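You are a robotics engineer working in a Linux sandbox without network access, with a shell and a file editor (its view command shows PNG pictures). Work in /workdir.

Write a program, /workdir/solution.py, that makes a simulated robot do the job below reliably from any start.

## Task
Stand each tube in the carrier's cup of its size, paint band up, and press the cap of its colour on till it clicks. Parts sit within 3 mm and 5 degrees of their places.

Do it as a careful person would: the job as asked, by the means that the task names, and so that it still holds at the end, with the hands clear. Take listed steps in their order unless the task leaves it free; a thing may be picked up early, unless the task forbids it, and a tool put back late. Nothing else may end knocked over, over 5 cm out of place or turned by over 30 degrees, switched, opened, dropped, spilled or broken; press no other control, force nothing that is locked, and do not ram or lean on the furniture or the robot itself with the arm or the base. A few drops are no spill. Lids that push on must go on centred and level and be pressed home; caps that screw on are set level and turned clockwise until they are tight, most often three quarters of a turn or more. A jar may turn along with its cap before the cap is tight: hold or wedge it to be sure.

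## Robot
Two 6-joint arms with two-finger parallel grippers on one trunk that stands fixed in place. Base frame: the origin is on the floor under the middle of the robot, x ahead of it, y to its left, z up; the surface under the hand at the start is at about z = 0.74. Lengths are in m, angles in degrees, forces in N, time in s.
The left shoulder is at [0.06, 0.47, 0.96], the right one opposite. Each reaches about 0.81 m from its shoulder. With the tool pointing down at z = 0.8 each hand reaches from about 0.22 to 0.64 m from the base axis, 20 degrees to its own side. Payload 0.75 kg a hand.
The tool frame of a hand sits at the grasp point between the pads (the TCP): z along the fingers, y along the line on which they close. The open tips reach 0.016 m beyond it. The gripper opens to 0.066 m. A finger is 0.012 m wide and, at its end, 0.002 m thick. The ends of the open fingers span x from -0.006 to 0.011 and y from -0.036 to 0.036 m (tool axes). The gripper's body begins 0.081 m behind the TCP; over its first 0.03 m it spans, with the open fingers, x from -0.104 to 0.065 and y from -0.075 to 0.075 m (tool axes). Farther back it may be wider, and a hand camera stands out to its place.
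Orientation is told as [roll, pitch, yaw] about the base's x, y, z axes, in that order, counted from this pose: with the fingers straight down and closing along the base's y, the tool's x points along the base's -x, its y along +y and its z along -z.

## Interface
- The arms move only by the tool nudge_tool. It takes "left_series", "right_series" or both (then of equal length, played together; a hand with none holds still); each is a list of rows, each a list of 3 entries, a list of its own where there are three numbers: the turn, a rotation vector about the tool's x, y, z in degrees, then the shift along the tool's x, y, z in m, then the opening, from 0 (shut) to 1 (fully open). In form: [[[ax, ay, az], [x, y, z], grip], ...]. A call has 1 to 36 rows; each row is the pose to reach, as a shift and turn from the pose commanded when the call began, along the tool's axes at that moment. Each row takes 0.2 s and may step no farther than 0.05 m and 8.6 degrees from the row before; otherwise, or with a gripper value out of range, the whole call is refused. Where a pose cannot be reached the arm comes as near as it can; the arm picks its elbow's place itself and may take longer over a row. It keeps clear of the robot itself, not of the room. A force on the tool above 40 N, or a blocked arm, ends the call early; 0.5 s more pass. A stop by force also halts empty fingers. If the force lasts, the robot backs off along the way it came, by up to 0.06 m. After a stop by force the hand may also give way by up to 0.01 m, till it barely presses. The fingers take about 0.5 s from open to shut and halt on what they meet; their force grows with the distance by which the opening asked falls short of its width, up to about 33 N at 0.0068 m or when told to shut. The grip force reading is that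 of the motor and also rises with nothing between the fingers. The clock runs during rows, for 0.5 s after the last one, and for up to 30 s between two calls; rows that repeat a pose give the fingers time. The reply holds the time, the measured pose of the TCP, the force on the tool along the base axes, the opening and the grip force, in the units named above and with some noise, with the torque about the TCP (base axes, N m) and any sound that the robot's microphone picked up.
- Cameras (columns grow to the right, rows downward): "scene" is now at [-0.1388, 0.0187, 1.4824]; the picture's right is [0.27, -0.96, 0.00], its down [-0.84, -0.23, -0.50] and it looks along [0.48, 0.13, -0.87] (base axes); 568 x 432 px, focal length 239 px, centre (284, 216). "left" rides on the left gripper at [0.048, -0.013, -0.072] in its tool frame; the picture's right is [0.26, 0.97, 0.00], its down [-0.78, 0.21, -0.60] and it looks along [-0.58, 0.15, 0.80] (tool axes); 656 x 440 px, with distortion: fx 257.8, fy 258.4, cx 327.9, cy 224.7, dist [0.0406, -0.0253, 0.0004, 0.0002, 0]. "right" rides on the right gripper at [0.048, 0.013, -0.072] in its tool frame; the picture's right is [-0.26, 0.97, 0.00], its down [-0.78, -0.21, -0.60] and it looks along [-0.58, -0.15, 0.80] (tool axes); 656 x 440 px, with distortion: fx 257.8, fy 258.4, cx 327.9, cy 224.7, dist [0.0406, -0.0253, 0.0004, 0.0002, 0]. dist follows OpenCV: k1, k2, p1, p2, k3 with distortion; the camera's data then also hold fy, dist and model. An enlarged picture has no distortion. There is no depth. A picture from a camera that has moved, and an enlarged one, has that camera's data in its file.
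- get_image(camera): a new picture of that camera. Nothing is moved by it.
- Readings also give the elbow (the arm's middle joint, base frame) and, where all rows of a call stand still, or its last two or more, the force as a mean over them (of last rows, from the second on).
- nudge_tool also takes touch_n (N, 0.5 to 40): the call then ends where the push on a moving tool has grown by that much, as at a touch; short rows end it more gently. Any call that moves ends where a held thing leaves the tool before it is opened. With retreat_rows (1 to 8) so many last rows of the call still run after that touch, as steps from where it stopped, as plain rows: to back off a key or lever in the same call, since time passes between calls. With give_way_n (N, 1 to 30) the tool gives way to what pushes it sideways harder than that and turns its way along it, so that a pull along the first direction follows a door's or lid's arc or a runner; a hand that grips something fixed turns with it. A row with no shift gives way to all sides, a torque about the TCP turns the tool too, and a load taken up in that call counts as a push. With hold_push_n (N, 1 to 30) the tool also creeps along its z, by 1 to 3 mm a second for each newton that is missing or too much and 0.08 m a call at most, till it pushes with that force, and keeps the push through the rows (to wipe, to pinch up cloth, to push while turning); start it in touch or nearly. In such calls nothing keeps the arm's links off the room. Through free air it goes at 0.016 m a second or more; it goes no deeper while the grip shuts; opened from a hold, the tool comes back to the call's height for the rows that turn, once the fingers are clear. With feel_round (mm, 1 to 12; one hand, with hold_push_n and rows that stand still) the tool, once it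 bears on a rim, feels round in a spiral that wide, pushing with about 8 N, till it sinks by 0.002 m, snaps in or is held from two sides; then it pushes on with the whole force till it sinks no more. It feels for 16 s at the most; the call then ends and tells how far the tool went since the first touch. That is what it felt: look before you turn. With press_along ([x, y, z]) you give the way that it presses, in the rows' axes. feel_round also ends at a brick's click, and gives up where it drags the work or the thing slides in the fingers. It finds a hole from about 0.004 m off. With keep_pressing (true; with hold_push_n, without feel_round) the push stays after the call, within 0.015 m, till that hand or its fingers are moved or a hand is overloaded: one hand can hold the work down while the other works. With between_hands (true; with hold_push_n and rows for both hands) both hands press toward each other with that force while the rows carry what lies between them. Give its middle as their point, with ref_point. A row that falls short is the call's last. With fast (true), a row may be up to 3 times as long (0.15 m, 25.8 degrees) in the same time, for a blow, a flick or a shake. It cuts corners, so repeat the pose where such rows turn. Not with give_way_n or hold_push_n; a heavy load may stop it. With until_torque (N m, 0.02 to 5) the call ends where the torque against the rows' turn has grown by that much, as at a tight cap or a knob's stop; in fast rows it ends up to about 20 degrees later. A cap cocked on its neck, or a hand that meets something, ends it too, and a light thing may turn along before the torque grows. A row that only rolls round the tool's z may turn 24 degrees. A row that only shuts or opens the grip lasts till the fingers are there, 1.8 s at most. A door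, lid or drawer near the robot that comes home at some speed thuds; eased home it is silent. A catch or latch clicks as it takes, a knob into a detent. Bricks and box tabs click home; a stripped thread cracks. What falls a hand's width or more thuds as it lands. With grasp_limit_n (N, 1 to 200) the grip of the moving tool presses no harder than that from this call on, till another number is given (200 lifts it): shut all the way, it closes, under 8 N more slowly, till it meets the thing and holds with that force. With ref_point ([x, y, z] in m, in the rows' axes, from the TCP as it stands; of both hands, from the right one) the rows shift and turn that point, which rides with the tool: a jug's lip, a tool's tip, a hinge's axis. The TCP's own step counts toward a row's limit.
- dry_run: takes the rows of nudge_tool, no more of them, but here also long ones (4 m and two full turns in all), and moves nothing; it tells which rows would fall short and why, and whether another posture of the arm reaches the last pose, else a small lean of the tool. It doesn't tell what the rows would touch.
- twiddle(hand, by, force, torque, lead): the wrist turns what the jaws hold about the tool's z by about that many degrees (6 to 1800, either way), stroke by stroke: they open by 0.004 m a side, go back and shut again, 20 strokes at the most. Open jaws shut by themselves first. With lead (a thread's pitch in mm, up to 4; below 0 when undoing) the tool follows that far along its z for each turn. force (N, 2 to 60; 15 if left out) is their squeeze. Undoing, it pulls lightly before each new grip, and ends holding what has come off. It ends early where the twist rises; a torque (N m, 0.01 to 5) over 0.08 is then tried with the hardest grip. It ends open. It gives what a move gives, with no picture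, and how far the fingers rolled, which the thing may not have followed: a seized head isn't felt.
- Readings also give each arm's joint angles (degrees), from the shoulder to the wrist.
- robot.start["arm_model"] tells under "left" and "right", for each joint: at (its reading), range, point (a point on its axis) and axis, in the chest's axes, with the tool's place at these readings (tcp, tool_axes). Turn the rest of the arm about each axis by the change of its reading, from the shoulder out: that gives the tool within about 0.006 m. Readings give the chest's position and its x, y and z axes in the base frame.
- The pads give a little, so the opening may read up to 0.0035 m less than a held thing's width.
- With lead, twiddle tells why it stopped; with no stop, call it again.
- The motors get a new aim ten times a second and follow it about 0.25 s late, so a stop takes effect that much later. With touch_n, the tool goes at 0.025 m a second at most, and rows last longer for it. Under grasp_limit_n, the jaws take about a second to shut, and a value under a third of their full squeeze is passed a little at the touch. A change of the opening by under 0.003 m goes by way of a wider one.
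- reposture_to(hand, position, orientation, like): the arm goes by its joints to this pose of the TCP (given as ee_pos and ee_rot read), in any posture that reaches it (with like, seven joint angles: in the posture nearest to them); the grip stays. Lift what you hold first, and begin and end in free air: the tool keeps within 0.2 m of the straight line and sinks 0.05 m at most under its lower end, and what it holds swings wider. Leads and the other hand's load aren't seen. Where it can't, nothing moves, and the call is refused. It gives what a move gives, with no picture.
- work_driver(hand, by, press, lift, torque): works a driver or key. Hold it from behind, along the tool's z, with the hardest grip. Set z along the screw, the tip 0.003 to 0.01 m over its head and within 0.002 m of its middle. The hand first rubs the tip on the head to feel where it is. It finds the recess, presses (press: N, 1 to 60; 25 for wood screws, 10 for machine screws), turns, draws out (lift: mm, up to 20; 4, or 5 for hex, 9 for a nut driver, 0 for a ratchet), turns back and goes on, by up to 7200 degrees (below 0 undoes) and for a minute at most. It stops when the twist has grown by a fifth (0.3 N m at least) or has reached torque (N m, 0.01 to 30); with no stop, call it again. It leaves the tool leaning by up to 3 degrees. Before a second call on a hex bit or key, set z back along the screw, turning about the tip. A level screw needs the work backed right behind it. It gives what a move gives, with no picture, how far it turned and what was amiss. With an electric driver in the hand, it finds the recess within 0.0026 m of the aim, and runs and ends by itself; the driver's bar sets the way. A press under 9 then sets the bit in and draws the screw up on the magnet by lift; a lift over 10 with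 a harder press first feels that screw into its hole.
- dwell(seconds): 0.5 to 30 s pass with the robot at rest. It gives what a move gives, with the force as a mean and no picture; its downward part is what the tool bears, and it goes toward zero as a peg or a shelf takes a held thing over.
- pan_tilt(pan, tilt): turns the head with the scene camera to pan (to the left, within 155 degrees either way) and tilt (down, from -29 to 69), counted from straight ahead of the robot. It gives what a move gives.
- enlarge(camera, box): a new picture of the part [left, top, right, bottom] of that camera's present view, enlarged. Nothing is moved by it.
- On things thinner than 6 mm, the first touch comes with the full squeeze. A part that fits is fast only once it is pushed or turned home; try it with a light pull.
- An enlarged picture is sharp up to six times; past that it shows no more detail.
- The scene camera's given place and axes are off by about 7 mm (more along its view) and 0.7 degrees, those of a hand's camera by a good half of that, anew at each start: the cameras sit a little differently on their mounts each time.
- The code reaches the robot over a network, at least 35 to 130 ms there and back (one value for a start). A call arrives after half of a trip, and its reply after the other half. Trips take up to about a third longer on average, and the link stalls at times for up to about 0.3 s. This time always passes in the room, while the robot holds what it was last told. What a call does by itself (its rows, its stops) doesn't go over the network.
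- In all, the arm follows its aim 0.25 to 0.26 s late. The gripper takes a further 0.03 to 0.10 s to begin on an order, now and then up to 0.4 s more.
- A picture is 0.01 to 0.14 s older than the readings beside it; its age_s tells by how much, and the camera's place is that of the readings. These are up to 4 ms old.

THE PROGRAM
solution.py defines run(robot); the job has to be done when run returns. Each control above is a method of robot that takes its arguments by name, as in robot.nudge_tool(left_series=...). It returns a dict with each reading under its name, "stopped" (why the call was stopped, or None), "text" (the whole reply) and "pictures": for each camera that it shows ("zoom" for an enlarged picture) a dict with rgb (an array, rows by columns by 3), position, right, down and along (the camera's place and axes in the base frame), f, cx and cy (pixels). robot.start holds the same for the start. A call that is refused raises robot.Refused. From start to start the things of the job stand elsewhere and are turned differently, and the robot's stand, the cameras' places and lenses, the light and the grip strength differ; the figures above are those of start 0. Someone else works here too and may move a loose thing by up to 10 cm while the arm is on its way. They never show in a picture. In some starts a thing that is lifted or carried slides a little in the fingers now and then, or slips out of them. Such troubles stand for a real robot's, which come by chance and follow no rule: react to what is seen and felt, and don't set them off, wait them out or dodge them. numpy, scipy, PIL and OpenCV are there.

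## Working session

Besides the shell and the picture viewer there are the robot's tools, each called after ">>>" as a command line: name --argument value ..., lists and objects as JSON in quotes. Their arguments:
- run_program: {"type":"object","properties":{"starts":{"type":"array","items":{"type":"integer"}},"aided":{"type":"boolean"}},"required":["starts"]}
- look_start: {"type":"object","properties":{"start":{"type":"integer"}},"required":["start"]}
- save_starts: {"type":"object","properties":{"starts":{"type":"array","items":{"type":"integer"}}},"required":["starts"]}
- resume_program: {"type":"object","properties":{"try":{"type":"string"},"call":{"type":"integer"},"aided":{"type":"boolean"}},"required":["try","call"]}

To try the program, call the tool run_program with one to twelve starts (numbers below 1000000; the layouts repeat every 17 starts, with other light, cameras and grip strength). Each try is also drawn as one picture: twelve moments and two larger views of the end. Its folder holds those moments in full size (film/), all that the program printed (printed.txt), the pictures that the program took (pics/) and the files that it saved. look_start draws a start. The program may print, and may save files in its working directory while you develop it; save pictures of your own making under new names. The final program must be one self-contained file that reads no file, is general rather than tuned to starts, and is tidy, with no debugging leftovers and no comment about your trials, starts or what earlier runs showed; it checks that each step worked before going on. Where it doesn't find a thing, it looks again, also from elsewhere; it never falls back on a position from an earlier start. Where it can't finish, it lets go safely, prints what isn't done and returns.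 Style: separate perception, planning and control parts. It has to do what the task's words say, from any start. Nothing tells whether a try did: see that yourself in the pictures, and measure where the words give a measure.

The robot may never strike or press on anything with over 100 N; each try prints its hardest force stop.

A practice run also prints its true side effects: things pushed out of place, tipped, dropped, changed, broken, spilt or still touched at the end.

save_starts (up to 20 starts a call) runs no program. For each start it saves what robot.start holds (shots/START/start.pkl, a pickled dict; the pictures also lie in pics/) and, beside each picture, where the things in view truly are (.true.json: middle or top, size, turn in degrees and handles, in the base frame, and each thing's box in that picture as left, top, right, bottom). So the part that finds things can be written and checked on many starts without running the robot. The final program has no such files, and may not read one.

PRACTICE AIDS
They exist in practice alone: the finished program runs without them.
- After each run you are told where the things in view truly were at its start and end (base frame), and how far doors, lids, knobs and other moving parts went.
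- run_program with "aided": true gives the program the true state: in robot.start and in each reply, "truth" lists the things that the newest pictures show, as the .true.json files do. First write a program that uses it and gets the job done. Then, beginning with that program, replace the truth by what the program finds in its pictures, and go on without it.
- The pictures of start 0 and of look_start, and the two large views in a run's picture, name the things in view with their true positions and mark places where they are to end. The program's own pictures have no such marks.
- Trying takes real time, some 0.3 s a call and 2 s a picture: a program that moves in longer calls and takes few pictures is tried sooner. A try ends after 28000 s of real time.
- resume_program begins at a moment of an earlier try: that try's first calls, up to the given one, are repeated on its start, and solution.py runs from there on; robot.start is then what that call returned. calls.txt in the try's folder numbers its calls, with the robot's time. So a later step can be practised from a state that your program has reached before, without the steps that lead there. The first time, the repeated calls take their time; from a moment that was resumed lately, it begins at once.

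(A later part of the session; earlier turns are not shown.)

View /workdir/v/all0.png

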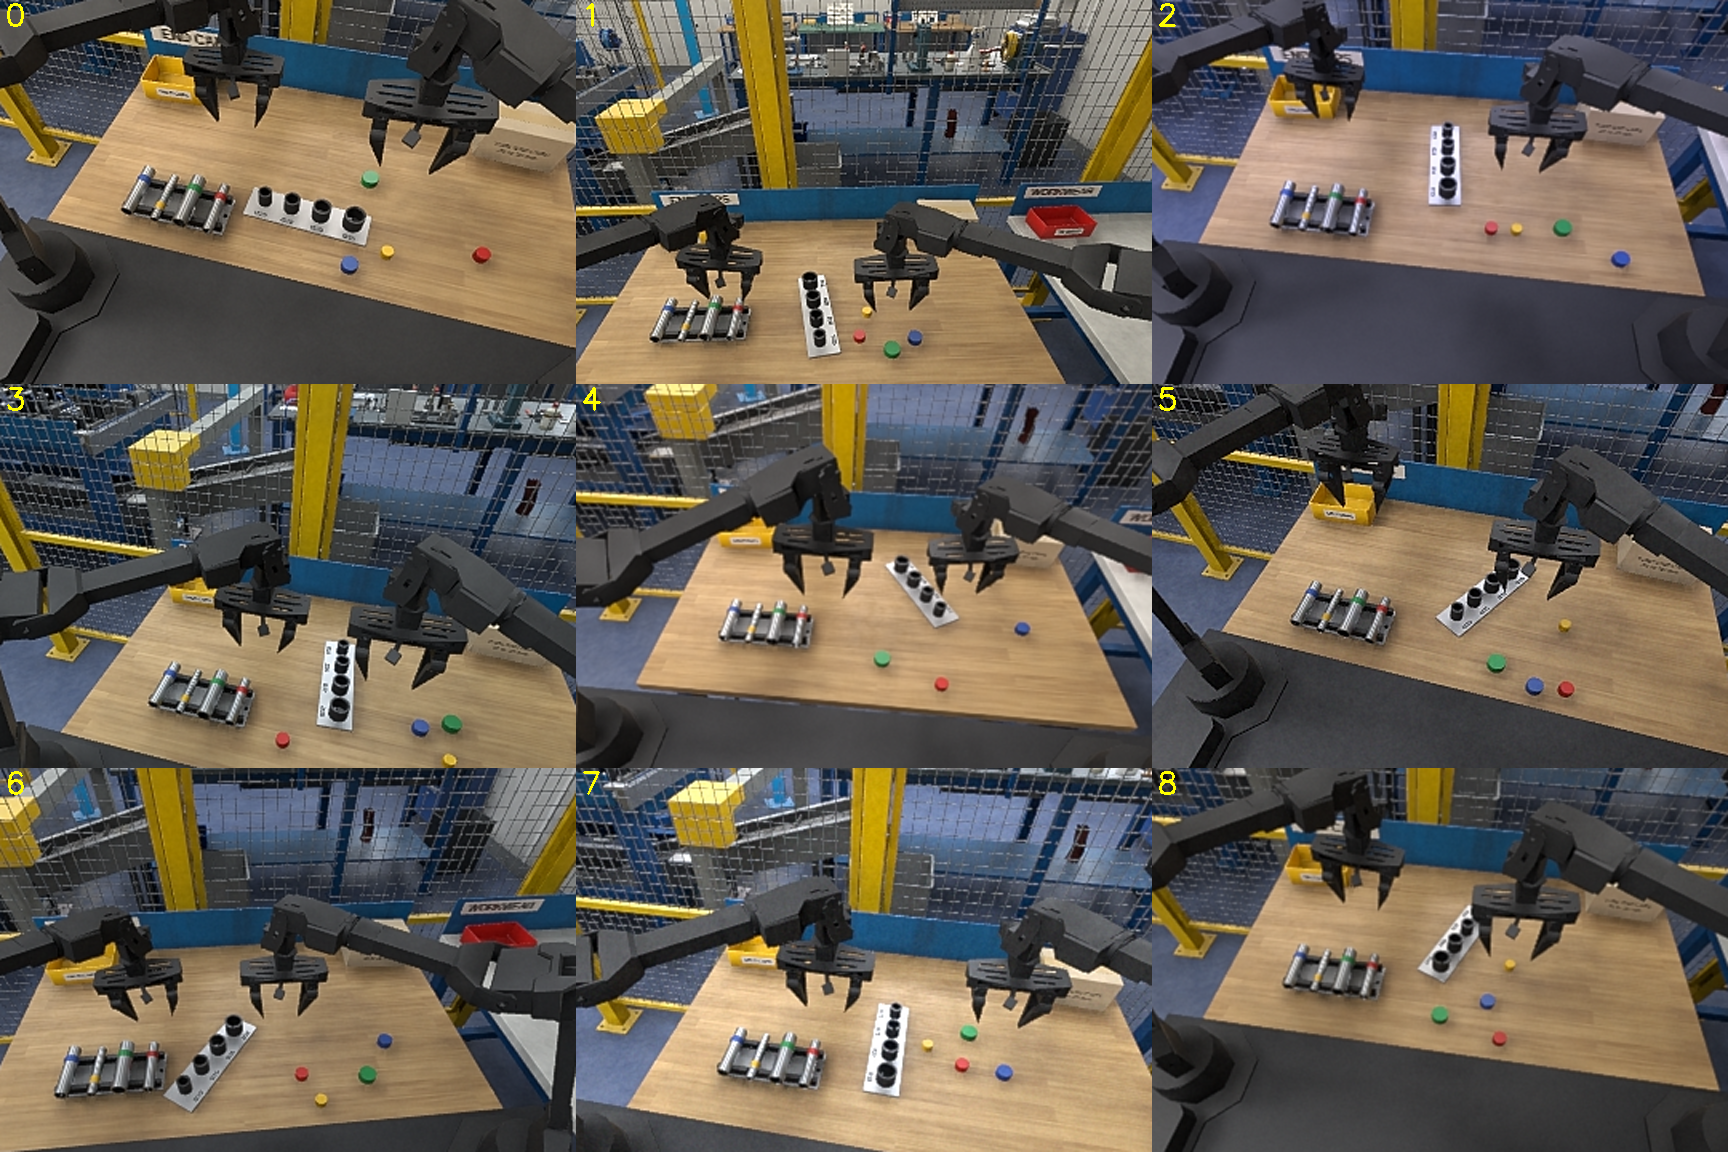

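View /workdir/v/all1.png

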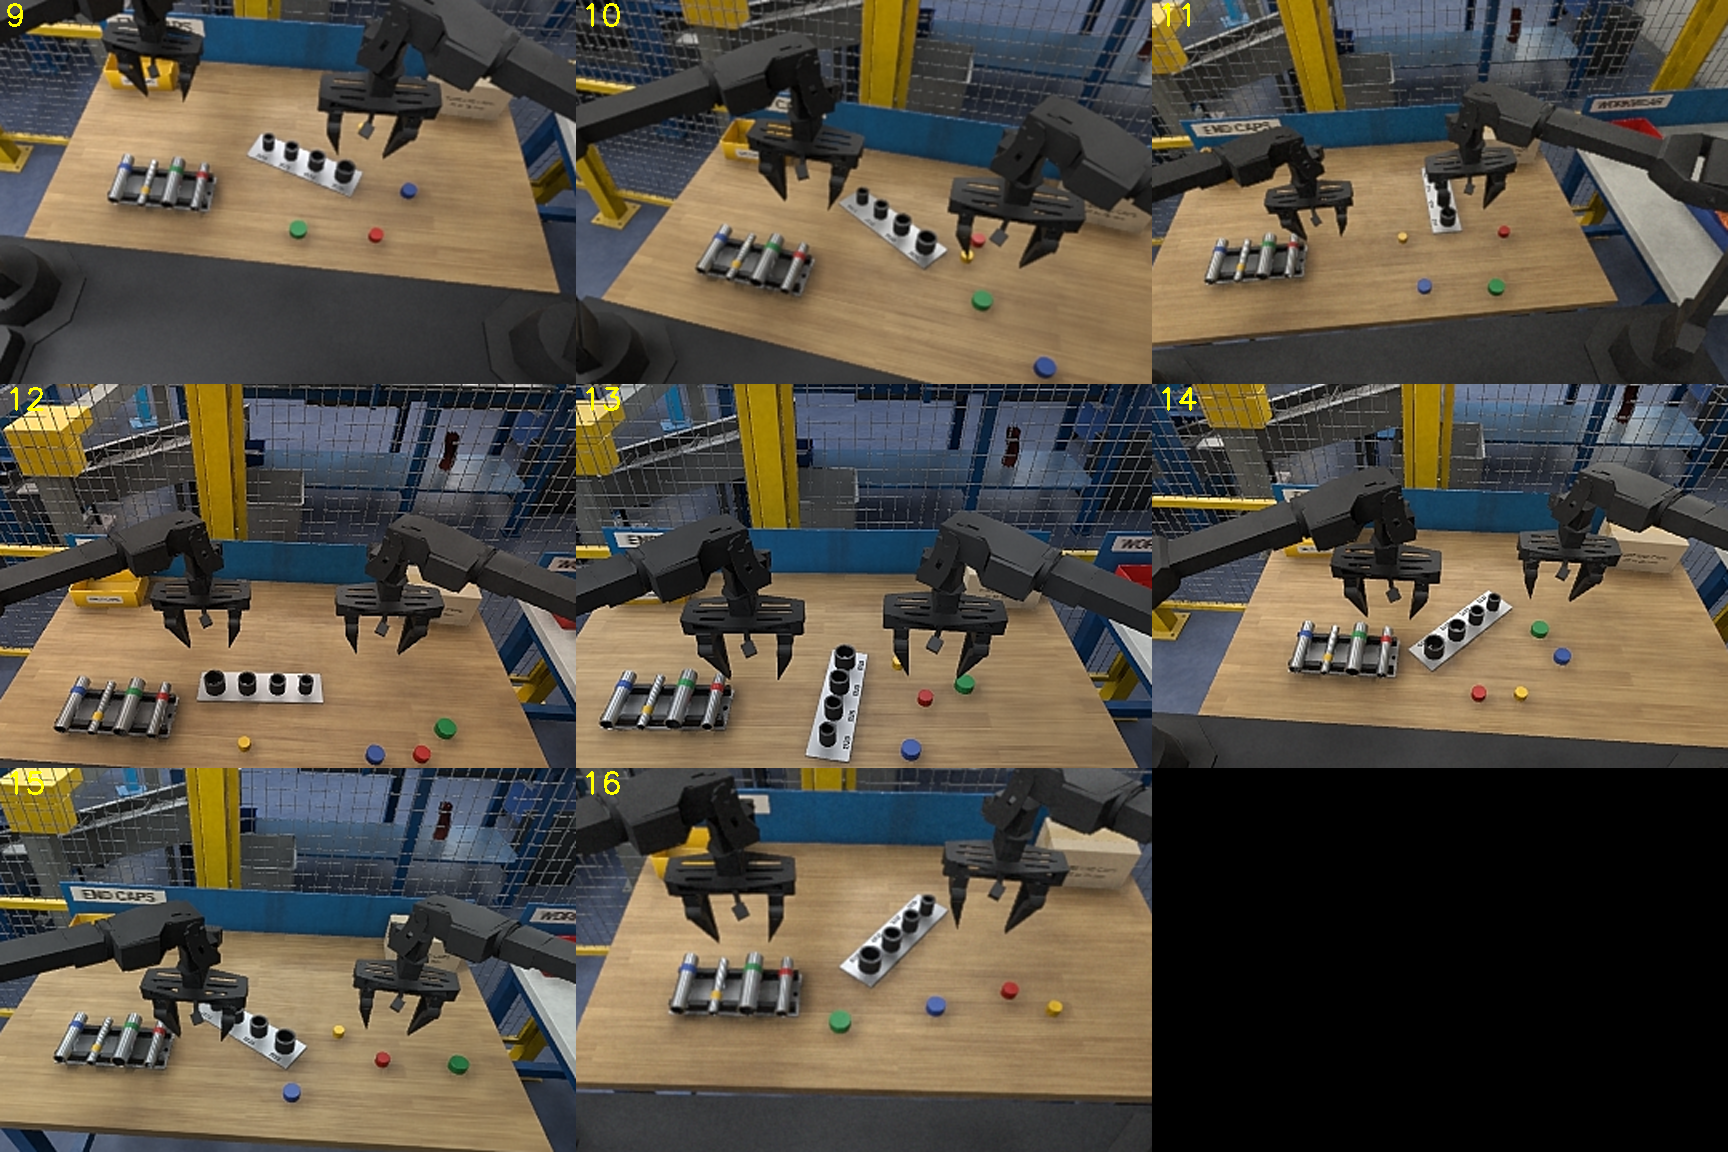

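```bash
cd /workdir; cat > solution.py <<'E'
import numpy as np, os, time
def run(robot):
    print(os.getcwd(), os.listdir('.'))
    t=time.time()
    r=robot.enlarge(camera='scene',box=[185,150,280,222]); print(r['text'], {k:(v if k!='rgb' else v.shape) for k,v in r['pictures']['zoom'].items()}, time.time()-t)
    r=robot.enlarge(camera='scene',box=[265,160,360,232])
    r=robot.enlarge(camera='left',box=[340,10,580,190]); print(r['text'], {k:(v if k!='rgb' else v.shape) for k,v in r['pictures']['zoom'].items()}, time.time()-t)
    r=robot.enlarge(camera='left',box=[340,90,450,164])
    r=robot.enlarge(camera='right',box=[335,95,445,169])
    r=robot.enlarge(camera='right',box=[455,85,565,159])
    r=robot.enlarge(camera='left',box=[50,110,160,184])
    r=robot.nudge_tool(left_series=[[[0,0,0],[0,0,0.02],1]])
    print(r['text'], r.keys(), r['pictures'].keys())
    print(r.get('truth'))
    r=robot.dry_run(left_series=[[[0,0,0],[-0.6,0,0.02],1]])
    print(r)
    r=robot.pan_tilt(pan=0,tilt=45)
    print(r['text'], r.keys(), r['pictures'].keys())
    r=robot.get_image(camera='scene')
    print(r['text'], r.keys(), r['pictures'].keys())
E
```

```text
(no output)
```

>>> run_program --starts '[0]' --aided true

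```text
start 0: the program ran to its end; ended at 3 s after 11 calls; force stops 0; side effects: none; picture: runs/002_start0/film.png
truly, at the start (base frame, m): tube carrier middle [0.391, 0.06, 0.763], turned -93.0 degrees; yellow banded tube middle [0.34, 0.392, 0.766], turned -90.0 degrees; red banded tube middle [0.34, 0.264, 0.77], turned -90.0 degrees; blue banded tube middle [0.34, 0.456, 0.773], turned -90.0 degrees; green banded tube middle [0.34, 0.328, 0.777], turned -90.0 degrees; end cap middle [0.335, -0.129, 0.75], turned 92.0 degrees; end cap middle [0.383, -0.328, 0.75], turned 136.0 degrees; end cap middle [0.283, -0.054, 0.75], turned -11.0 degrees; end cap middle [0.533, -0.067, 0.75], turned 142.0 degrees
truly, at the end (base frame, m): tube carrier middle [0.391, 0.06, 0.763], turned -93.0 degrees; yellow banded tube middle [0.34, 0.392, 0.766], turned -90.0 degrees; red banded tube middle [0.34, 0.264, 0.77], turned -90.0 degrees; blue banded tube middle [0.34, 0.456, 0.773], turned -90.0 degrees; green banded tube middle [0.34, 0.328, 0.777], turned -90.0 degrees; end cap middle [0.335, -0.129, 0.75], turned 92.0 degrees; end cap middle [0.383, -0.328, 0.75], turned 136.0 degrees; end cap middle [0.283, -0.054, 0.75], turned -11.0 degrees; end cap middle [0.533, -0.067, 0.75], turned 142.0 degrees
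entre': [0.391, 0.06, 0.763], 'size': [0.29, 0.084, 0.046], 'yaw': -93.0, 'tilt': 0, 'foot_top_z': [0.74, 0.786]}, {'name': 'yellow banded tube', 'centre': [0.34, 0.392, 0.766], 'size': [0.02, 0.02, 0.13], 'yaw': -90.0, 'tilt': 90, 'foot_top_z': [0.756, 0.776]}, {'name': 'red banded tube', 'centre': [0.34, 0.264, 0.77], 'size': [0.025, 0.025, 0.13], 'yaw': -90.0, 'tilt': 90, 'foot_top_z': [0.757, 0.782]}, {'name': 'blue banded tube', 'centre': [0.34, 0.456, 0.773], 'size': [0.03, 0.03, 0.13], 'yaw': -90.0, 'tilt': 90, 'foot_top_z': [0.758, 0.788]}, {'name': 'green banded tube', 'centre': [0.34, 0.328, 0.777], 'size': [0.035, 0.035, 0.13], 'yaw': -90.0, 'tilt': 90, 'foot_top_z': [0.759, 0.794]}, {'name': 'end cap', 'centre': [0.335, -0.129, 0.75], 'size': [0.026, 0.026, 0.021], 'yaw': 92.0, 'tilt': 0, 'foot_top_z': [0.74, 0.761]}, {'name': 'end cap', 'centre': [0.383, -0.328, 0.75], 'size': [0.031, 0.031, 0.021], 'yaw': 136.0, 'tilt': 0, 'foot_top_z': [0.74, 0.761]}, {'name': 'end cap', 'centre': [0.283, -0.054, 0.75], 'size': [0.036, 0.036, 0.021], 'yaw': -11.0, 'tilt': 0, 'foot_top_z': [0.74, 0.761]}, {'name': 'end cap', 'centre': [0.533, -0.067, 0.75], 'size': [0.041, 0.041, 0.021], 'yaw': 142.0, 'tilt': 0, 'foot_top_z': [0.74, 0.761]}], 'pictures': {}}
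time: 3.3
left_ee_pos: [0.3636, 0.2067, 1.0127]
left_ee_rot: [0.5, 0.7, -0.1]
left_contact_force: [0.1, -0.2, 1.7]
left_moment: [0.1, -0.01, 0.02]
left_gripper_width: 0.0659
left_grip_force: 0.1
left_joint angles: [40.9, 9.3, 0.0, 87.3, 0.1, 84.3, 40.8]
left_elbow: [0.141, 0.4001, 1.2461]
right_ee_pos: [0.2795, -0.0718, 1.081]
right_ee_rot: [-1.1, 0.6, 0.3]
right_contact_force: [-1.4, -2.5, -1.4]
right_moment: [0.05, -0.02, -0.02]
right_gripper_width: 0.0659
right_grip_force: 0.1
right_joint angles: [61.2, 21.6, 0.0, 56.1, 0.0, 103.5, 60.8]
right_elbow: [0.1401, -0.3249, 1.2172]
chest position: [0.0, -0.0001, 0.9598]
chest axes: [[1.0, 0.0, 0.0], [0.0, 1.0, 0.0], [0.0, 0.0, 1.0]]
head pan, tilt: [-0.1, 45.0] dict_keys(['stopped', 'text', 'time', 'left_ee_pos', 'left_ee_rot', 'left_contact_force', 'left_moment', 'left_gripper_width', 'left_grip_force', 'left_joint angles', 'left_elbow', 'right_ee_pos', 'right_ee_rot', 'right_contact_force', 'right_moment', 'right_gripper_width', 'right_grip_force', 'right_joint angles', 'right_elbow', 'chest position', 'chest axes', 'head pan, tilt', 'truth', 'pictures']) dict_keys([])
taken dict_keys(['stopped', 'text', 'taken', 'truth', 'pictures']) dict_keys(['scene'])
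```

```bash
cd /workdir; ls -R runs/002_start0 | head -60; cut -c1-700 runs/002_start0/printed.txt | head -90; cat runs/002_start0/calls.txt
```

```text
runs/002_start0:
calls.txt
film
film.png
pics
printed.txt
solution.py

runs/002_start0/film:
00_0s.png
01_0s.png
02_0s.png
03_3s.png
04_3s.png
05_3s.png
06_3s.png
07_3s.png
08_3s.png
09_3s.png
10_3s.png
11_3s.png

runs/002_start0/pics:
000_left.json
000_left.png
000_right.json
000_right.png
000_scene.json
000_scene.png
001_zoom.json
001_zoom.png
002_zoom.json
002_zoom.png
003_zoom.json
003_zoom.png
004_zoom.json
004_zoom.png
005_zoom.json
005_zoom.png
006_zoom.json
006_zoom.png
007_zoom.json
007_zoom.png
011_scene.json
011_scene.png
/workdir/runs/002_start0 ['.link', 'solution.py', 'printed.txt', 'pics']
5.98 times; it has an f, cx and cy of its own {'position': array([-0.1388,  0.0188,  1.4824]), 'right': array([ 0.2653, -0.9642,  0.    ]), 'down': array([-0.8354, -0.2299, -0.4992]), 'along': array([ 0.4813,  0.1325, -0.8665]), 'f': 1429.5, 'cx': 591.9, 'cy': 395.4, 'age_s': 0.029, 'rgb': (432, 568, 3)} 0.7018358707427979
2.46 times; it has an f, cx and cy of its own {'position': array([0.3162, 0.1928, 1.1015]), 'right': array([-0.2532,  0.9672,  0.0208]), 'down': array([0.7876, 0.1936, 0.585 ]), 'along': array([ 0.5618,  0.1645, -0.8107]), 'f': 633.2, 'cx': 3.0, 'cy': 527.7, 'age_s': 0.041, 'rgb': (444, 656, 3)} 1.8296983242034912
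time: 1.8
left_ee_pos: [0.3641, 0.2064, 1.0133]
left_ee_rot: [0.5, 0.6, -0.1]
left_contact_force: [0.3, -0.5, 1.8]
left_moment: [0.06, -0.02, 0.04]
left_gripper_width: 0.0659
left_grip_force: 0.0
left_joint angles: [40.9, 9.3, 0.0, 87.1, 0.0, 84.4, 40.8]
left_elbow: [0.141, 0.4001, 1.2461]
right_ee_pos: [0.2795, -0.0718, 1.0809]
right_ee_rot: [-1.1, 0.6, 0.3]
right_contact_force: [-2.0, -1.9, -1.6]
right_moment: [0.01, -0.01, 0.01]
right_gripper_width: 0.0659
right_grip_force: 0.0
right_joint angles: [61.2, 21.6, 0.0, 56.1, 0.0, 103.5, 60.8]
right_elbow: [0.1401, -0.3249, 1.2172]
left joints allow a turn about the tool's z of: [210.0, -130.0]
chest position: [0.0, -0.0001, 0.9598]
chest axes: [[1.0, 0.0, 0.0], [0.0, 1.0, 0.0], [0.0, 0.0, 1.0]]
head pan, tilt: [15.4, 60.1] dict_keys(['stopped', 'text', 'time', 'left_ee_pos', 'left_ee_rot', 'left_contact_force', 'left_moment', 'left_gripper_width', 'left_grip_force', 'left_joint angles', 'left_elbow', 'right_ee_pos', 'right_ee_rot', 'right_contact_force', 'right_moment', 'right_gripper_width', 'right_grip_force', 'right_joint angles', 'right_elbow', "left joints allow a turn about the tool's z of", 'chest position', 'chest axes', 'head pan, tilt', 'truth', 'pictures']) dict_keys([])
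[{'name': 'tube carrier', 'centre': [0.391, 0.06, 0.763], 'size': [0.29, 0.084, 0.046], 'yaw': -93.0, 'tilt': 0, 'foot_top_z': [0.74, 0.786]}, {'name': 'yellow banded tube', 'centre': [0.34, 0.392, 0.766], 'size': [0.02, 0.02, 0.13], 'yaw': -90.0, 'tilt': 90, 'foot_top_z': [0.756, 0.776]}, {'name': 'red banded tube', 'centre': [0.34, 0.264, 0.77], 'size': [0.025, 0.025, 0.13], 'yaw': -90.0, 'tilt': 90, 'foot_top_z': [0.757, 0.782]}, {'name': 'blue banded tube', 'centre': [0.34, 0.456, 0.773], 'size': [0.03, 0.03, 0.13], 'yaw': -90.0, 'tilt': 90, 'foot_top_z': [0.758, 0.788]}, {'name': 'green banded tube', 'centre': [0.34, 0.328, 0.777], 'size': [0.035, 0.035, 0.13], 'yaw': -90.0, 'tilt': 90,
{'stopped': None, 'text': 'left hand would fall short: row 1 (row 1: the arm is stretched; short by 0.42 m and 0.0 degrees; no clear posture reaches the last pose from here)', 'left hand would fall short': 'row 1 (row 1: the arm is stretched; short by 0.42 m and 0.0 degrees; no clear posture reaches the last pose from here)', 'truth': [{'name': 'tube carrier', 'centre': [0.391, 0.06, 0.763], 'size': [0.29, 0.084, 0.046], 'yaw': -93.0, 'tilt': 0, 'foot_top_z': [0.74, 0.786]}, {'name': 'yellow banded tube', 'centre': [0.34, 0.392, 0.766], 'size': [0.02, 0.02, 0.13], 'yaw': -90.0, 'tilt': 90, 'foot_top_z': [0.756, 0.776]}, {'name': 'red banded tube', 'centre': [0.34, 0.264, 0.77], 'size': [0.02
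time: 3.3
left_ee_pos: [0.3636, 0.2067, 1.0127]
left_ee_rot: [0.5, 0.7, -0.1]
left_contact_force: [0.1, -0.2, 1.7]
left_moment: [0.1, -0.01, 0.02]
left_gripper_width: 0.0659
left_grip_force: 0.1
left_joint angles: [40.9, 9.3, 0.0, 87.3, 0.1, 84.3, 40.8]
left_elbow: [0.141, 0.4001, 1.2461]
right_ee_pos: [0.2795, -0.0718, 1.081]
right_ee_rot: [-1.1, 0.6, 0.3]
right_contact_force: [-1.4, -2.5, -1.4]
right_moment: [0.05, -0.02, -0.02]
right_gripper_width: 0.0659
right_grip_force: 0.1
right_joint angles: [61.2, 21.6, 0.0, 56.1, 0.0, 103.5, 60.8]
right_elbow: [0.1401, -0.3249, 1.2172]
chest position: [0.0, -0.0001, 0.9598]
chest axes: [[1.0, 0.0, 0.0], [0.0, 1.0, 0.0], [0.0, 0.0, 1.0]]
head pan, tilt: [-0.1, 45.0] dict_keys(['stopped', 'text', 'time', 'left_ee_pos', 'left_ee_rot', 'left_contact_force', 'left_moment', 'left_gripper_width', 'left_grip_force', 'left_joint angles', 'left_elbow', 'right_ee_pos', 'right_ee_rot', 'right_contact_force', 'right_moment', 'right_gripper_width', 'right_grip_force', 'right_joint angles', 'right_elbow', 'chest position', 'chest axes', 'head pan, tilt', 'truth', 'pictures']) dict_keys([])
taken dict_keys(['stopped', 'text', 'taken', 'truth', 'pictures']) dict_keys(['scene'])
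1 0.1 s enlarge
2 0.2 s enlarge
3 0.4 s enlarge
4 0.5 s enlarge
5 0.7 s enlarge
6 0.8 s enlarge
7 1.0 s enlarge
8 1.8 s nudge_tool
9 2.0 s dry_run
10 3.3 s pan_tilt
11 3.4 s get_image
```

```bash
cd /workdir; cat > mont.py <<'E'
import sys,cv2,numpy as np,os
# usage: mont.py out cols scale files...
out,cols,sc=sys.argv[1],int(sys.argv[2]),float(sys.argv[3])
ims=[]
for f in sys.argv[4:]:
    im=cv2.imread(f)
    im=cv2.resize(im,None,fx=sc,fy=sc,interpolation=cv2.INTER_AREA if sc<1 else cv2.INTER_CUBIC)
    cv2.putText(im,os.path.basename(f)[:-4],(4,16),0,0.5,(0,255,255),1)
    ims.append(im)
h=max(i.shape[0] for i in ims);w=max(i.shape[1] for i in ims)
rows=(len(ims)+cols-1)//cols
g=np.zeros((rows*h,cols*w,3),np.uint8)
for k,i in enumerate(ims):
    g[k//cols*h:k//cols*h+i.shape[0],k%cols*w:k%cols*w+i.shape[1]]=i
cv2.imwrite(out,g)
E
python3 mont.py v/a.png 3 1 runs/002_start0/pics/00[1-7]_zoom.png runs/002_start0/pics/011_scene.png
```

```text
(no output)
```

View /workdir/v/a.png

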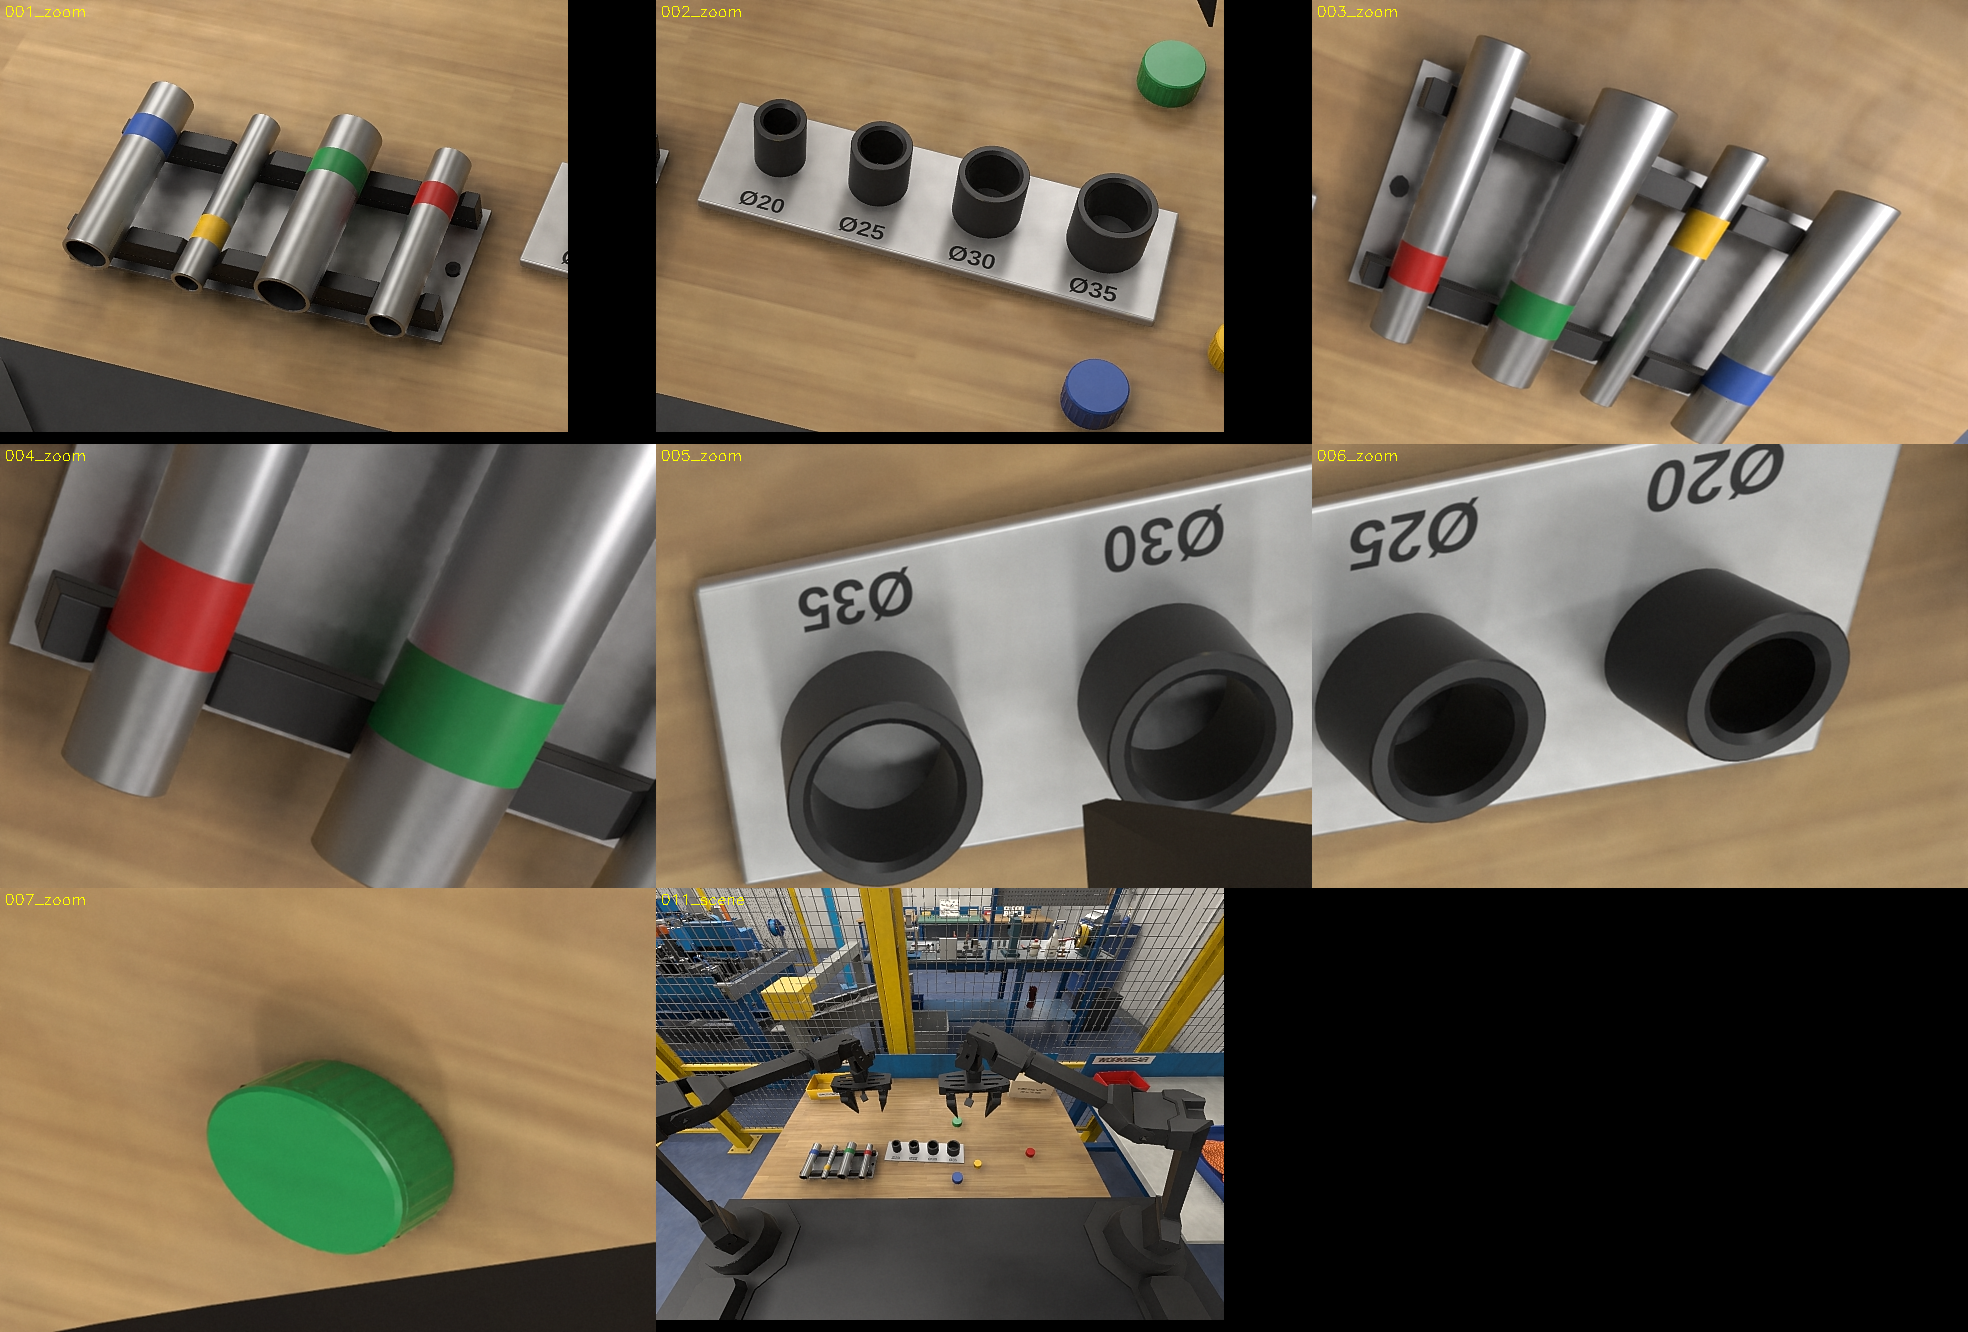

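View /workdir/runs/002_start0/film.png

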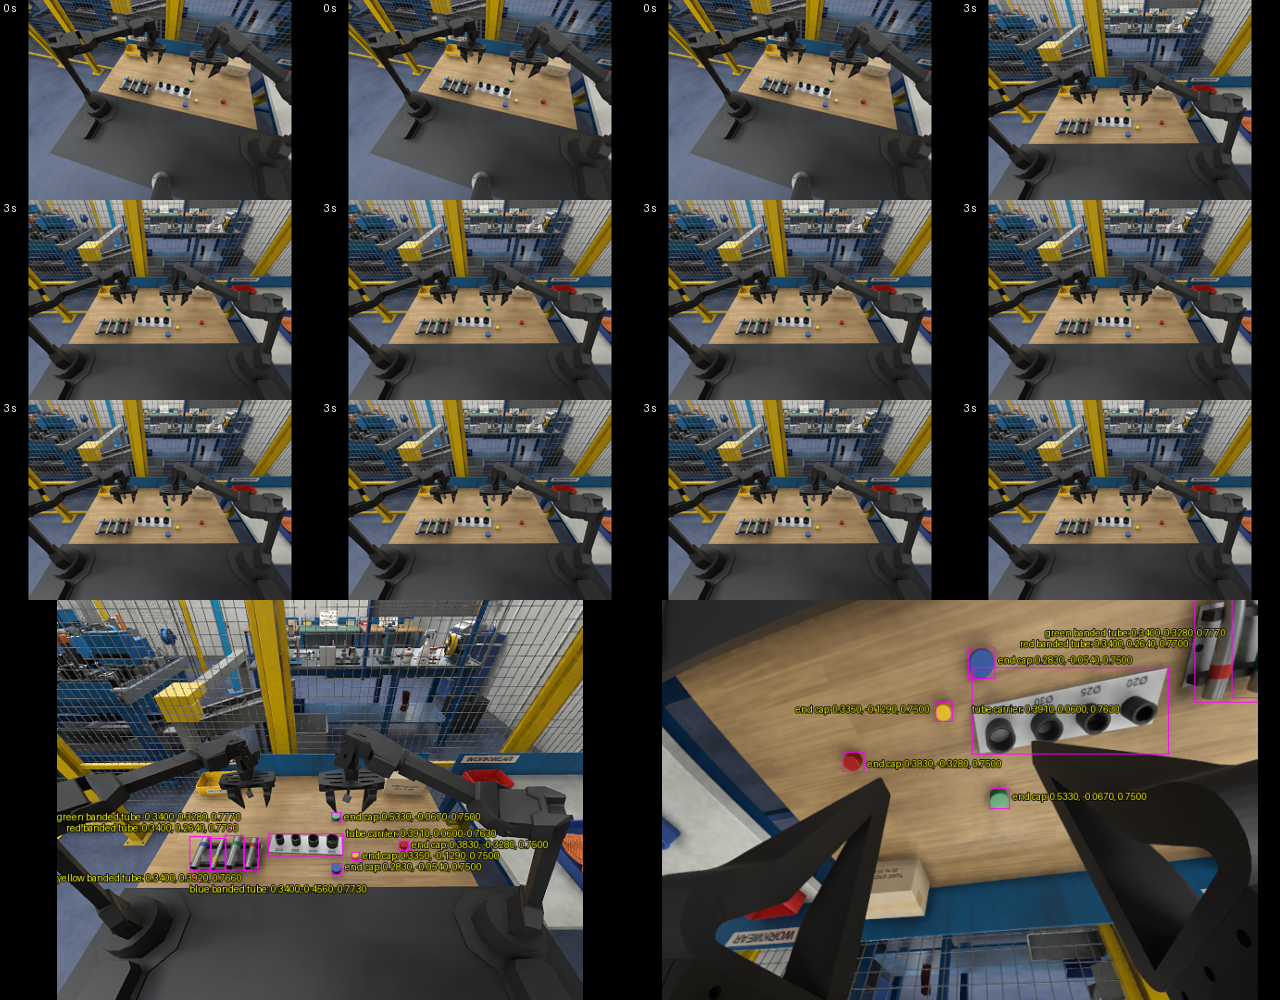

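```bash
mkdir -p /workdir/dev; cd /workdir/dev; cat > kin.py <<'E'
import numpy as np
from scipy.spatial.transform import Rotation as Rot

DOWN = np.diag([-1.0, 1.0, -1.0])
UP = np.array([0.0, 0.0, 1.0])

def unit(v):
    v = np.asarray(v, float)
    return v / np.linalg.norm(v)
def rot(vec):
    return Rot.from_rotvec(vec).as_matrix()
def rotvec(R):
    return Rot.from_matrix(R).as_rotvec()
def rpy_to_R(rpy):
    return Rot.from_euler('xyz', rpy, degrees=True).as_matrix() @ DOWN
def R_to_rpy(R):
    import warnings
    with warnings.catch_warnings():
        warnings.simplefilter('ignore')
        return Rot.from_matrix(R @ DOWN).as_euler('xyz', degrees=True)
def tool_R(az, tilt, flip=False):
    """tool leaning by tilt from straight down toward azimuth az (deg)"""
    R = rot([0,0,np.radians(az)]) @ rot([0,-np.radians(tilt),0]) @ DOWN
    return R @ np.diag([-1.,-1.,1.]) if flip else R

class Kin:
    def __init__(self, side):
        self.s = 1 if side=='left' else -1
        self.sh = np.array([0.06, 0.47*self.s, 0.96])
        self.a, self.b, self.c, self.off = 0.30594, 0.30, 0.1997, np.radians(11.31)
        self.lo = np.radians([-175,-104,2,-175,-105,-175]); self.hi=np.radians([175,70,178,175,126,175])
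    def frames(self, q):
        s=self.s
        R1 = rot([0,0,-s*q[0]])
        e = self.sh + self.a*R1@np.array([np.sin(q[1]+self.off),0,np.cos(q[1]+self.off)])
        R3 = R1@rot([0,q[1]+q[2],0])
        w = e + self.b*R3[:,2]
        R4 = R3@rot([0,0,-s*q[3]])
        R5 = R4@rot([0,q[4],0])
        R = R5@rot([0,0,-s*q[5]])
        axes=np.array([[0,0,-s],R1[:,1],R1[:,1],-s*R3[:,2],R4[:,1],-s*R5[:,2]])
        pts=np.array([self.sh,self.sh,e,w,w,w])
        return w+self.c*R[:,2], R, axes, pts
    def fk(self,q):
        return self.frames(q)[:2]
    def jac(self,q):
        p,R,ax,pts=self.frames(q)
        return np.vstack([np.cross(ax,p-pts).T, ax.T])
    def ik(self,p,R):
        s=self.s
        w = p - self.c*R[:,2] - self.sh
        r = np.hypot(w[0],w[1]); d=np.hypot(r,w[2])
        if d>self.a+self.b or d<0.05: return []
        q0 = -s*np.arctan2(w[1],w[0])
        al = np.arccos((self.a**2+d*d-self.b**2)/(2*self.a*d))
        bend = np.pi-np.arccos((self.a**2+self.b**2-d*d)/(2*self.a*self.b))
        q1 = np.arctan2(r,w[2])-al-self.off
        q2 = bend+self.off
        M = (rot([0,0,-s*q0])@rot([0,q1+q2,0])).T@R
        out=[]
        for sg in (1,-1):
            q4 = sg*np.arccos(np.clip(M[2,2],-1,1))
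            a = np.arctan2(sg*M[1,2],sg*M[0,2]); c=np.arctan2(sg*M[2,1],-sg*M[2,0])
            q=np.array([q0,q1,q2,-s*a,q4,-s*c])
            out.append(q)
        return out
    def ok(self,q,m=0):
        return np.all(q>self.lo+m) and np.all(q<self.hi-m)
def q6(j): return np.radians(np.delete(np.asarray(j,float),2))
def q7(q): return [float(v) for v in np.insert(np.degrees(q),2,0.0)]
if __name__=='__main__':
    import pickle
    for i in range(0,17,4):
        s=pickle.load(open(f'../shots/{i}/start.pkl','rb'))
        for h in('left','right'):
            k=Kin(h); m=s['arm_model'][h]; q=q6(m['at']); p,R=k.fk(q)
            print(np.round((p-s[h+'_ee_pos'])*1000,2), np.round(R_to_rpy(R)-s[h+'_ee_rot'],2), np.round(np.degrees(k.ik(p,R)[0]-q),3), np.abs(k.frames(q)[2]-np.delete(m['axis'],2,0)).max())
E
python3 kin.py
```

```text
[ 0.37 -0.48  0.04] [-0.04  0.09 -0.04] [ 0. -0. -0. -0.  0.  0.] 8.195502411079136e-05
[ 0.    0.23 -0.01] [ 0.03 -0.    0.02] [ 0.  0.  0. -0. -0.  0.] 0.0001016807507409831
[ 0.24 -0.33 -0.17] [-0.03  0.02 -0.03] [-0. -0. -0.  0.  0.  0.] 9.820885340685453e-05
[ 0.19  0.06 -0.01] [0.01 0.07 0.05] [-0.  0.  0. -0. -0. -0.] 0.00014972435932265188
[ 0.29 -0.29 -0.1 ] [-0.    0.07 -0.03] [ 0.  0. -0.  0.  0.  0.] 6.008445014693553e-05
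[ 0.18  0.36 -0.06] [-0.01  0.09  0.08] [ 0.  0. -0.  0.  0.  0.] 8.238325500231625e-05
[ 0.22 -0.39 -0.13] [ 0.02  0.04 -0.04] [-0.  0.  0. -0. -0.  0.] 7.163750104330672e-05
[0.22 0.46 0.06] [-0.02  0.03  0.05] [ 0.  0. -0. -0.  0. -0.] 0.00015965076486330887
[ 0.16 -0.4  -0.04] [ 0.03  0.02 -0.03] [ 0.  0.  0. -0. -0.  0.] 7.447856779444822e-05
[ 0.15  0.15 -0.07] [0.03 0.08 0.06] [-0.  0. -0. -0.  0. -0.] 0.0001
```

```bash
cd /workdir/dev; cat > exp_common.py <<'E'
import pickle, time
LOG=[]
class Ctl:
    def __init__(self, robot):
        self.r=robot; self.last=robot.start; self.k={h:Kin(h) for h in('left','right')}
        self.grip={'left':1.0,'right':1.0}; self.n=0
    def call(self,name,tag='',**kw):
        try:
            r=getattr(self.r,name)(**kw)
        except self.r.Refused as e:
            print('REFUSED',name,tag,e); return None
        self.n+=1
        if 'left_ee_pos' in r: self.last=r
        LOG.append(dict(n=self.n,name=name,tag=tag,kw=kw,r={k:v for k,v in r.items() if k!='pictures'},state={k:v for k,v in self.last.items() if k!='pictures'},
                        pics={c:{k:v for k,v in p.items() if k!='rgb'} for c,p in r['pictures'].items()}))
        if r['stopped']: print('   STOP',self.n,tag,r['stopped'])
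        return r
    def save(self):
        pickle.dump(LOG,open('log.pkl','wb'))
    def pose(self,h):
        return np.array(self.last[h+'_ee_pos']), rpy_to_R(self.last[h+'_ee_rot'])
    def q(self,h): return q6(self.last[h+'_joint angles'])
    def goto(self,h,p,R,tag='goto'):
        sols=[q for q in self.k[h].ik(np.asarray(p),R) if self.k[h].ok(q)]
        if not sols: print('no ik',p); return None
        q=min(sols,key=lambda q:np.abs(q-self.q(h)).max())
        return self.call('reposture_to',tag,hand=h,position=[float(v) for v in p],orientation=[float(v) for v in R_to_rpy(R)],like=q7(q))
    def rows(self,h,dp,dR=None,step=0.02,astep=6,hold=0,grip=None):
        p,R=self.pose(h)
        rv=np.zeros(3) if dR is None else np.degrees(R.T@rotvec(dR))
        sh=R.T@np.asarray(dp,float)
        n=int(max(1,np.ceil(np.linalg.norm(sh)/step),np.ceil(np.linalg.norm(rv)/astep)))
        if grip is not None: self.grip[h]=grip
        rows=[[(rv*k/n).tolist(),(sh*k/n).tolist(),self.grip[h]] for k in range(1,n+1)]
        return rows+[rows[-1]]*hold
    def shift(self,h,dp,dR=None,step=0.02,astep=6,hold=0,grip=None,tag='shift',**kw):
        return self.call('nudge_tool',tag,**{h+'_series':self.rows(h,dp,dR,step,astep,hold,grip)},**kw)
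    def to(self,h,p,R,n=1,**kw):
        for i in range(n):
            p0,R0=self.pose(h)
            r=self.shift(h,np.asarray(p)-p0,R@R0.T,**kw)
        return r
    def show(self,h,tag=''):
        l=self.last
        print(self.n,tag,h,l[h+'_ee_pos'],l[h+'_ee_rot'],'F',l[h+'_contact_force'],'w',l[h+'_gripper_width'],l[h+'_grip_force'],'q',l[h+'_joint angles'])
    def truth(self,name,idx=0):
        for e in reversed(LOG):
            ts=[t for t in e['r'].get('truth',[]) if t['name'].startswith(name)]
            if ts: return ts[idx]
        return [t for t in self.r.start['truth'] if t['name'].startswith(name)][idx]
    def zoom(self,cam,P,k=6,tag='zoom',W=None):
        pic=W or self.r.start['pictures'][cam]
        if cam=='scene':
            pos,Rc=self.scene
        else:
            p,R=self.pose(cam); sg=1 if cam=='left' else -1
            pos=p+R@np.array([0.048,-0.013*sg,-0.072]); Rc=R@np.array([[0.26*sg,0.97,0],[-0.78,0.21*sg,-0.6],[-0.58,0.15*sg,0.8]]).T
        v=Rc.T@(np.asarray(P)-pos); H,Wd=pic['rgb'].shape[:2]
        u=pic['cx']+pic['f']*v[0]/v[2]; w=pic['cy']+pic['f']*v[1]/v[2]
        a,b=Wd/k/2,H/k/2
        u=np.clip(u,a,Wd-a); w=np.clip(w,b,H-b)
        return self.call('enlarge',tag,camera=cam,box=[int(u-a),int(w-b),int(u+a),int(w+b)])
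    def head(self,pan,tilt):
        self.call('pan_tilt',pan=pan,tilt=tilt)
        p=self.call('get_image',camera='scene')['pictures']['scene']
        self.scene=(p['position'],np.array([p['right'],p['down'],p['along']]).T)
E
cat > mk.sh <<'E'
#!/bin/bash
# mk.sh expfile : build an experiment as solution.py
cd /workdir/dev
( sed '/^if __name__/,$d' kin.py; cat exp_common.py; cat "$@" ) > ../solution.py
python3 -m py_compile ../solution.py
E
chmod +x mk.sh
cat > e2.py <<'E'
def run(robot):
    c=Ctl(robot)
    C=np.array(c.truth('tube carrier')['centre'])
    c.head(0,50)
    c.goto('right',[0.3,-0.35,1.0],tool_R(0,0))
    c.zoom('scene',C,5.5)
    h='left'
    # camera looks at the carrier from many postures
    for az,tilt,d in [(-50,0,0.16),(-50,20,0.16),(-50,40,0.16),(-50,-20,0.16),(-50,0,0.16),(-90,0,0.16),(-10,0,0.16),(30,0,0.16),(-50,0,0.16),(-90,20,0.16),(-10,20,0.16),(-50,0,0.25),(-50,0,0.12),(-50,-30,0.15),(-130,-20,0.15),(50,-20,0.15),(-50,0,0.16)]:
        R=tool_R(az,tilt)
        look=R@unit([-0.3,0.1,0.9])
        cam=C-look*(d+0.09)
        p=cam-R@np.array([0.048,-0.013,-0.072])
        p[2]=max(p[2],0.86)
        if c.goto(h,p,R) is None: continue
        print('cmd',np.round(p,4),np.round(R_to_rpy(R),1)); c.show(h)
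        c.call('dwell',seconds=1); c.show(h)
        c.call('get_image','cal',camera=h)
    # small steps
    c.goto(h,[0.45,0.1,0.9],tool_R(-45,50)); c.show(h)
    for ax in range(3):
        for sg in (1,-1,-1,1):
            for i in range(3):
                d=np.zeros(3); d[ax]=0.003*sg
                c.shift(h,d,tag='step'); c.show(h,str(d))
    c.save()
E
./mk.sh e2.py
```

```text
(no output)
```

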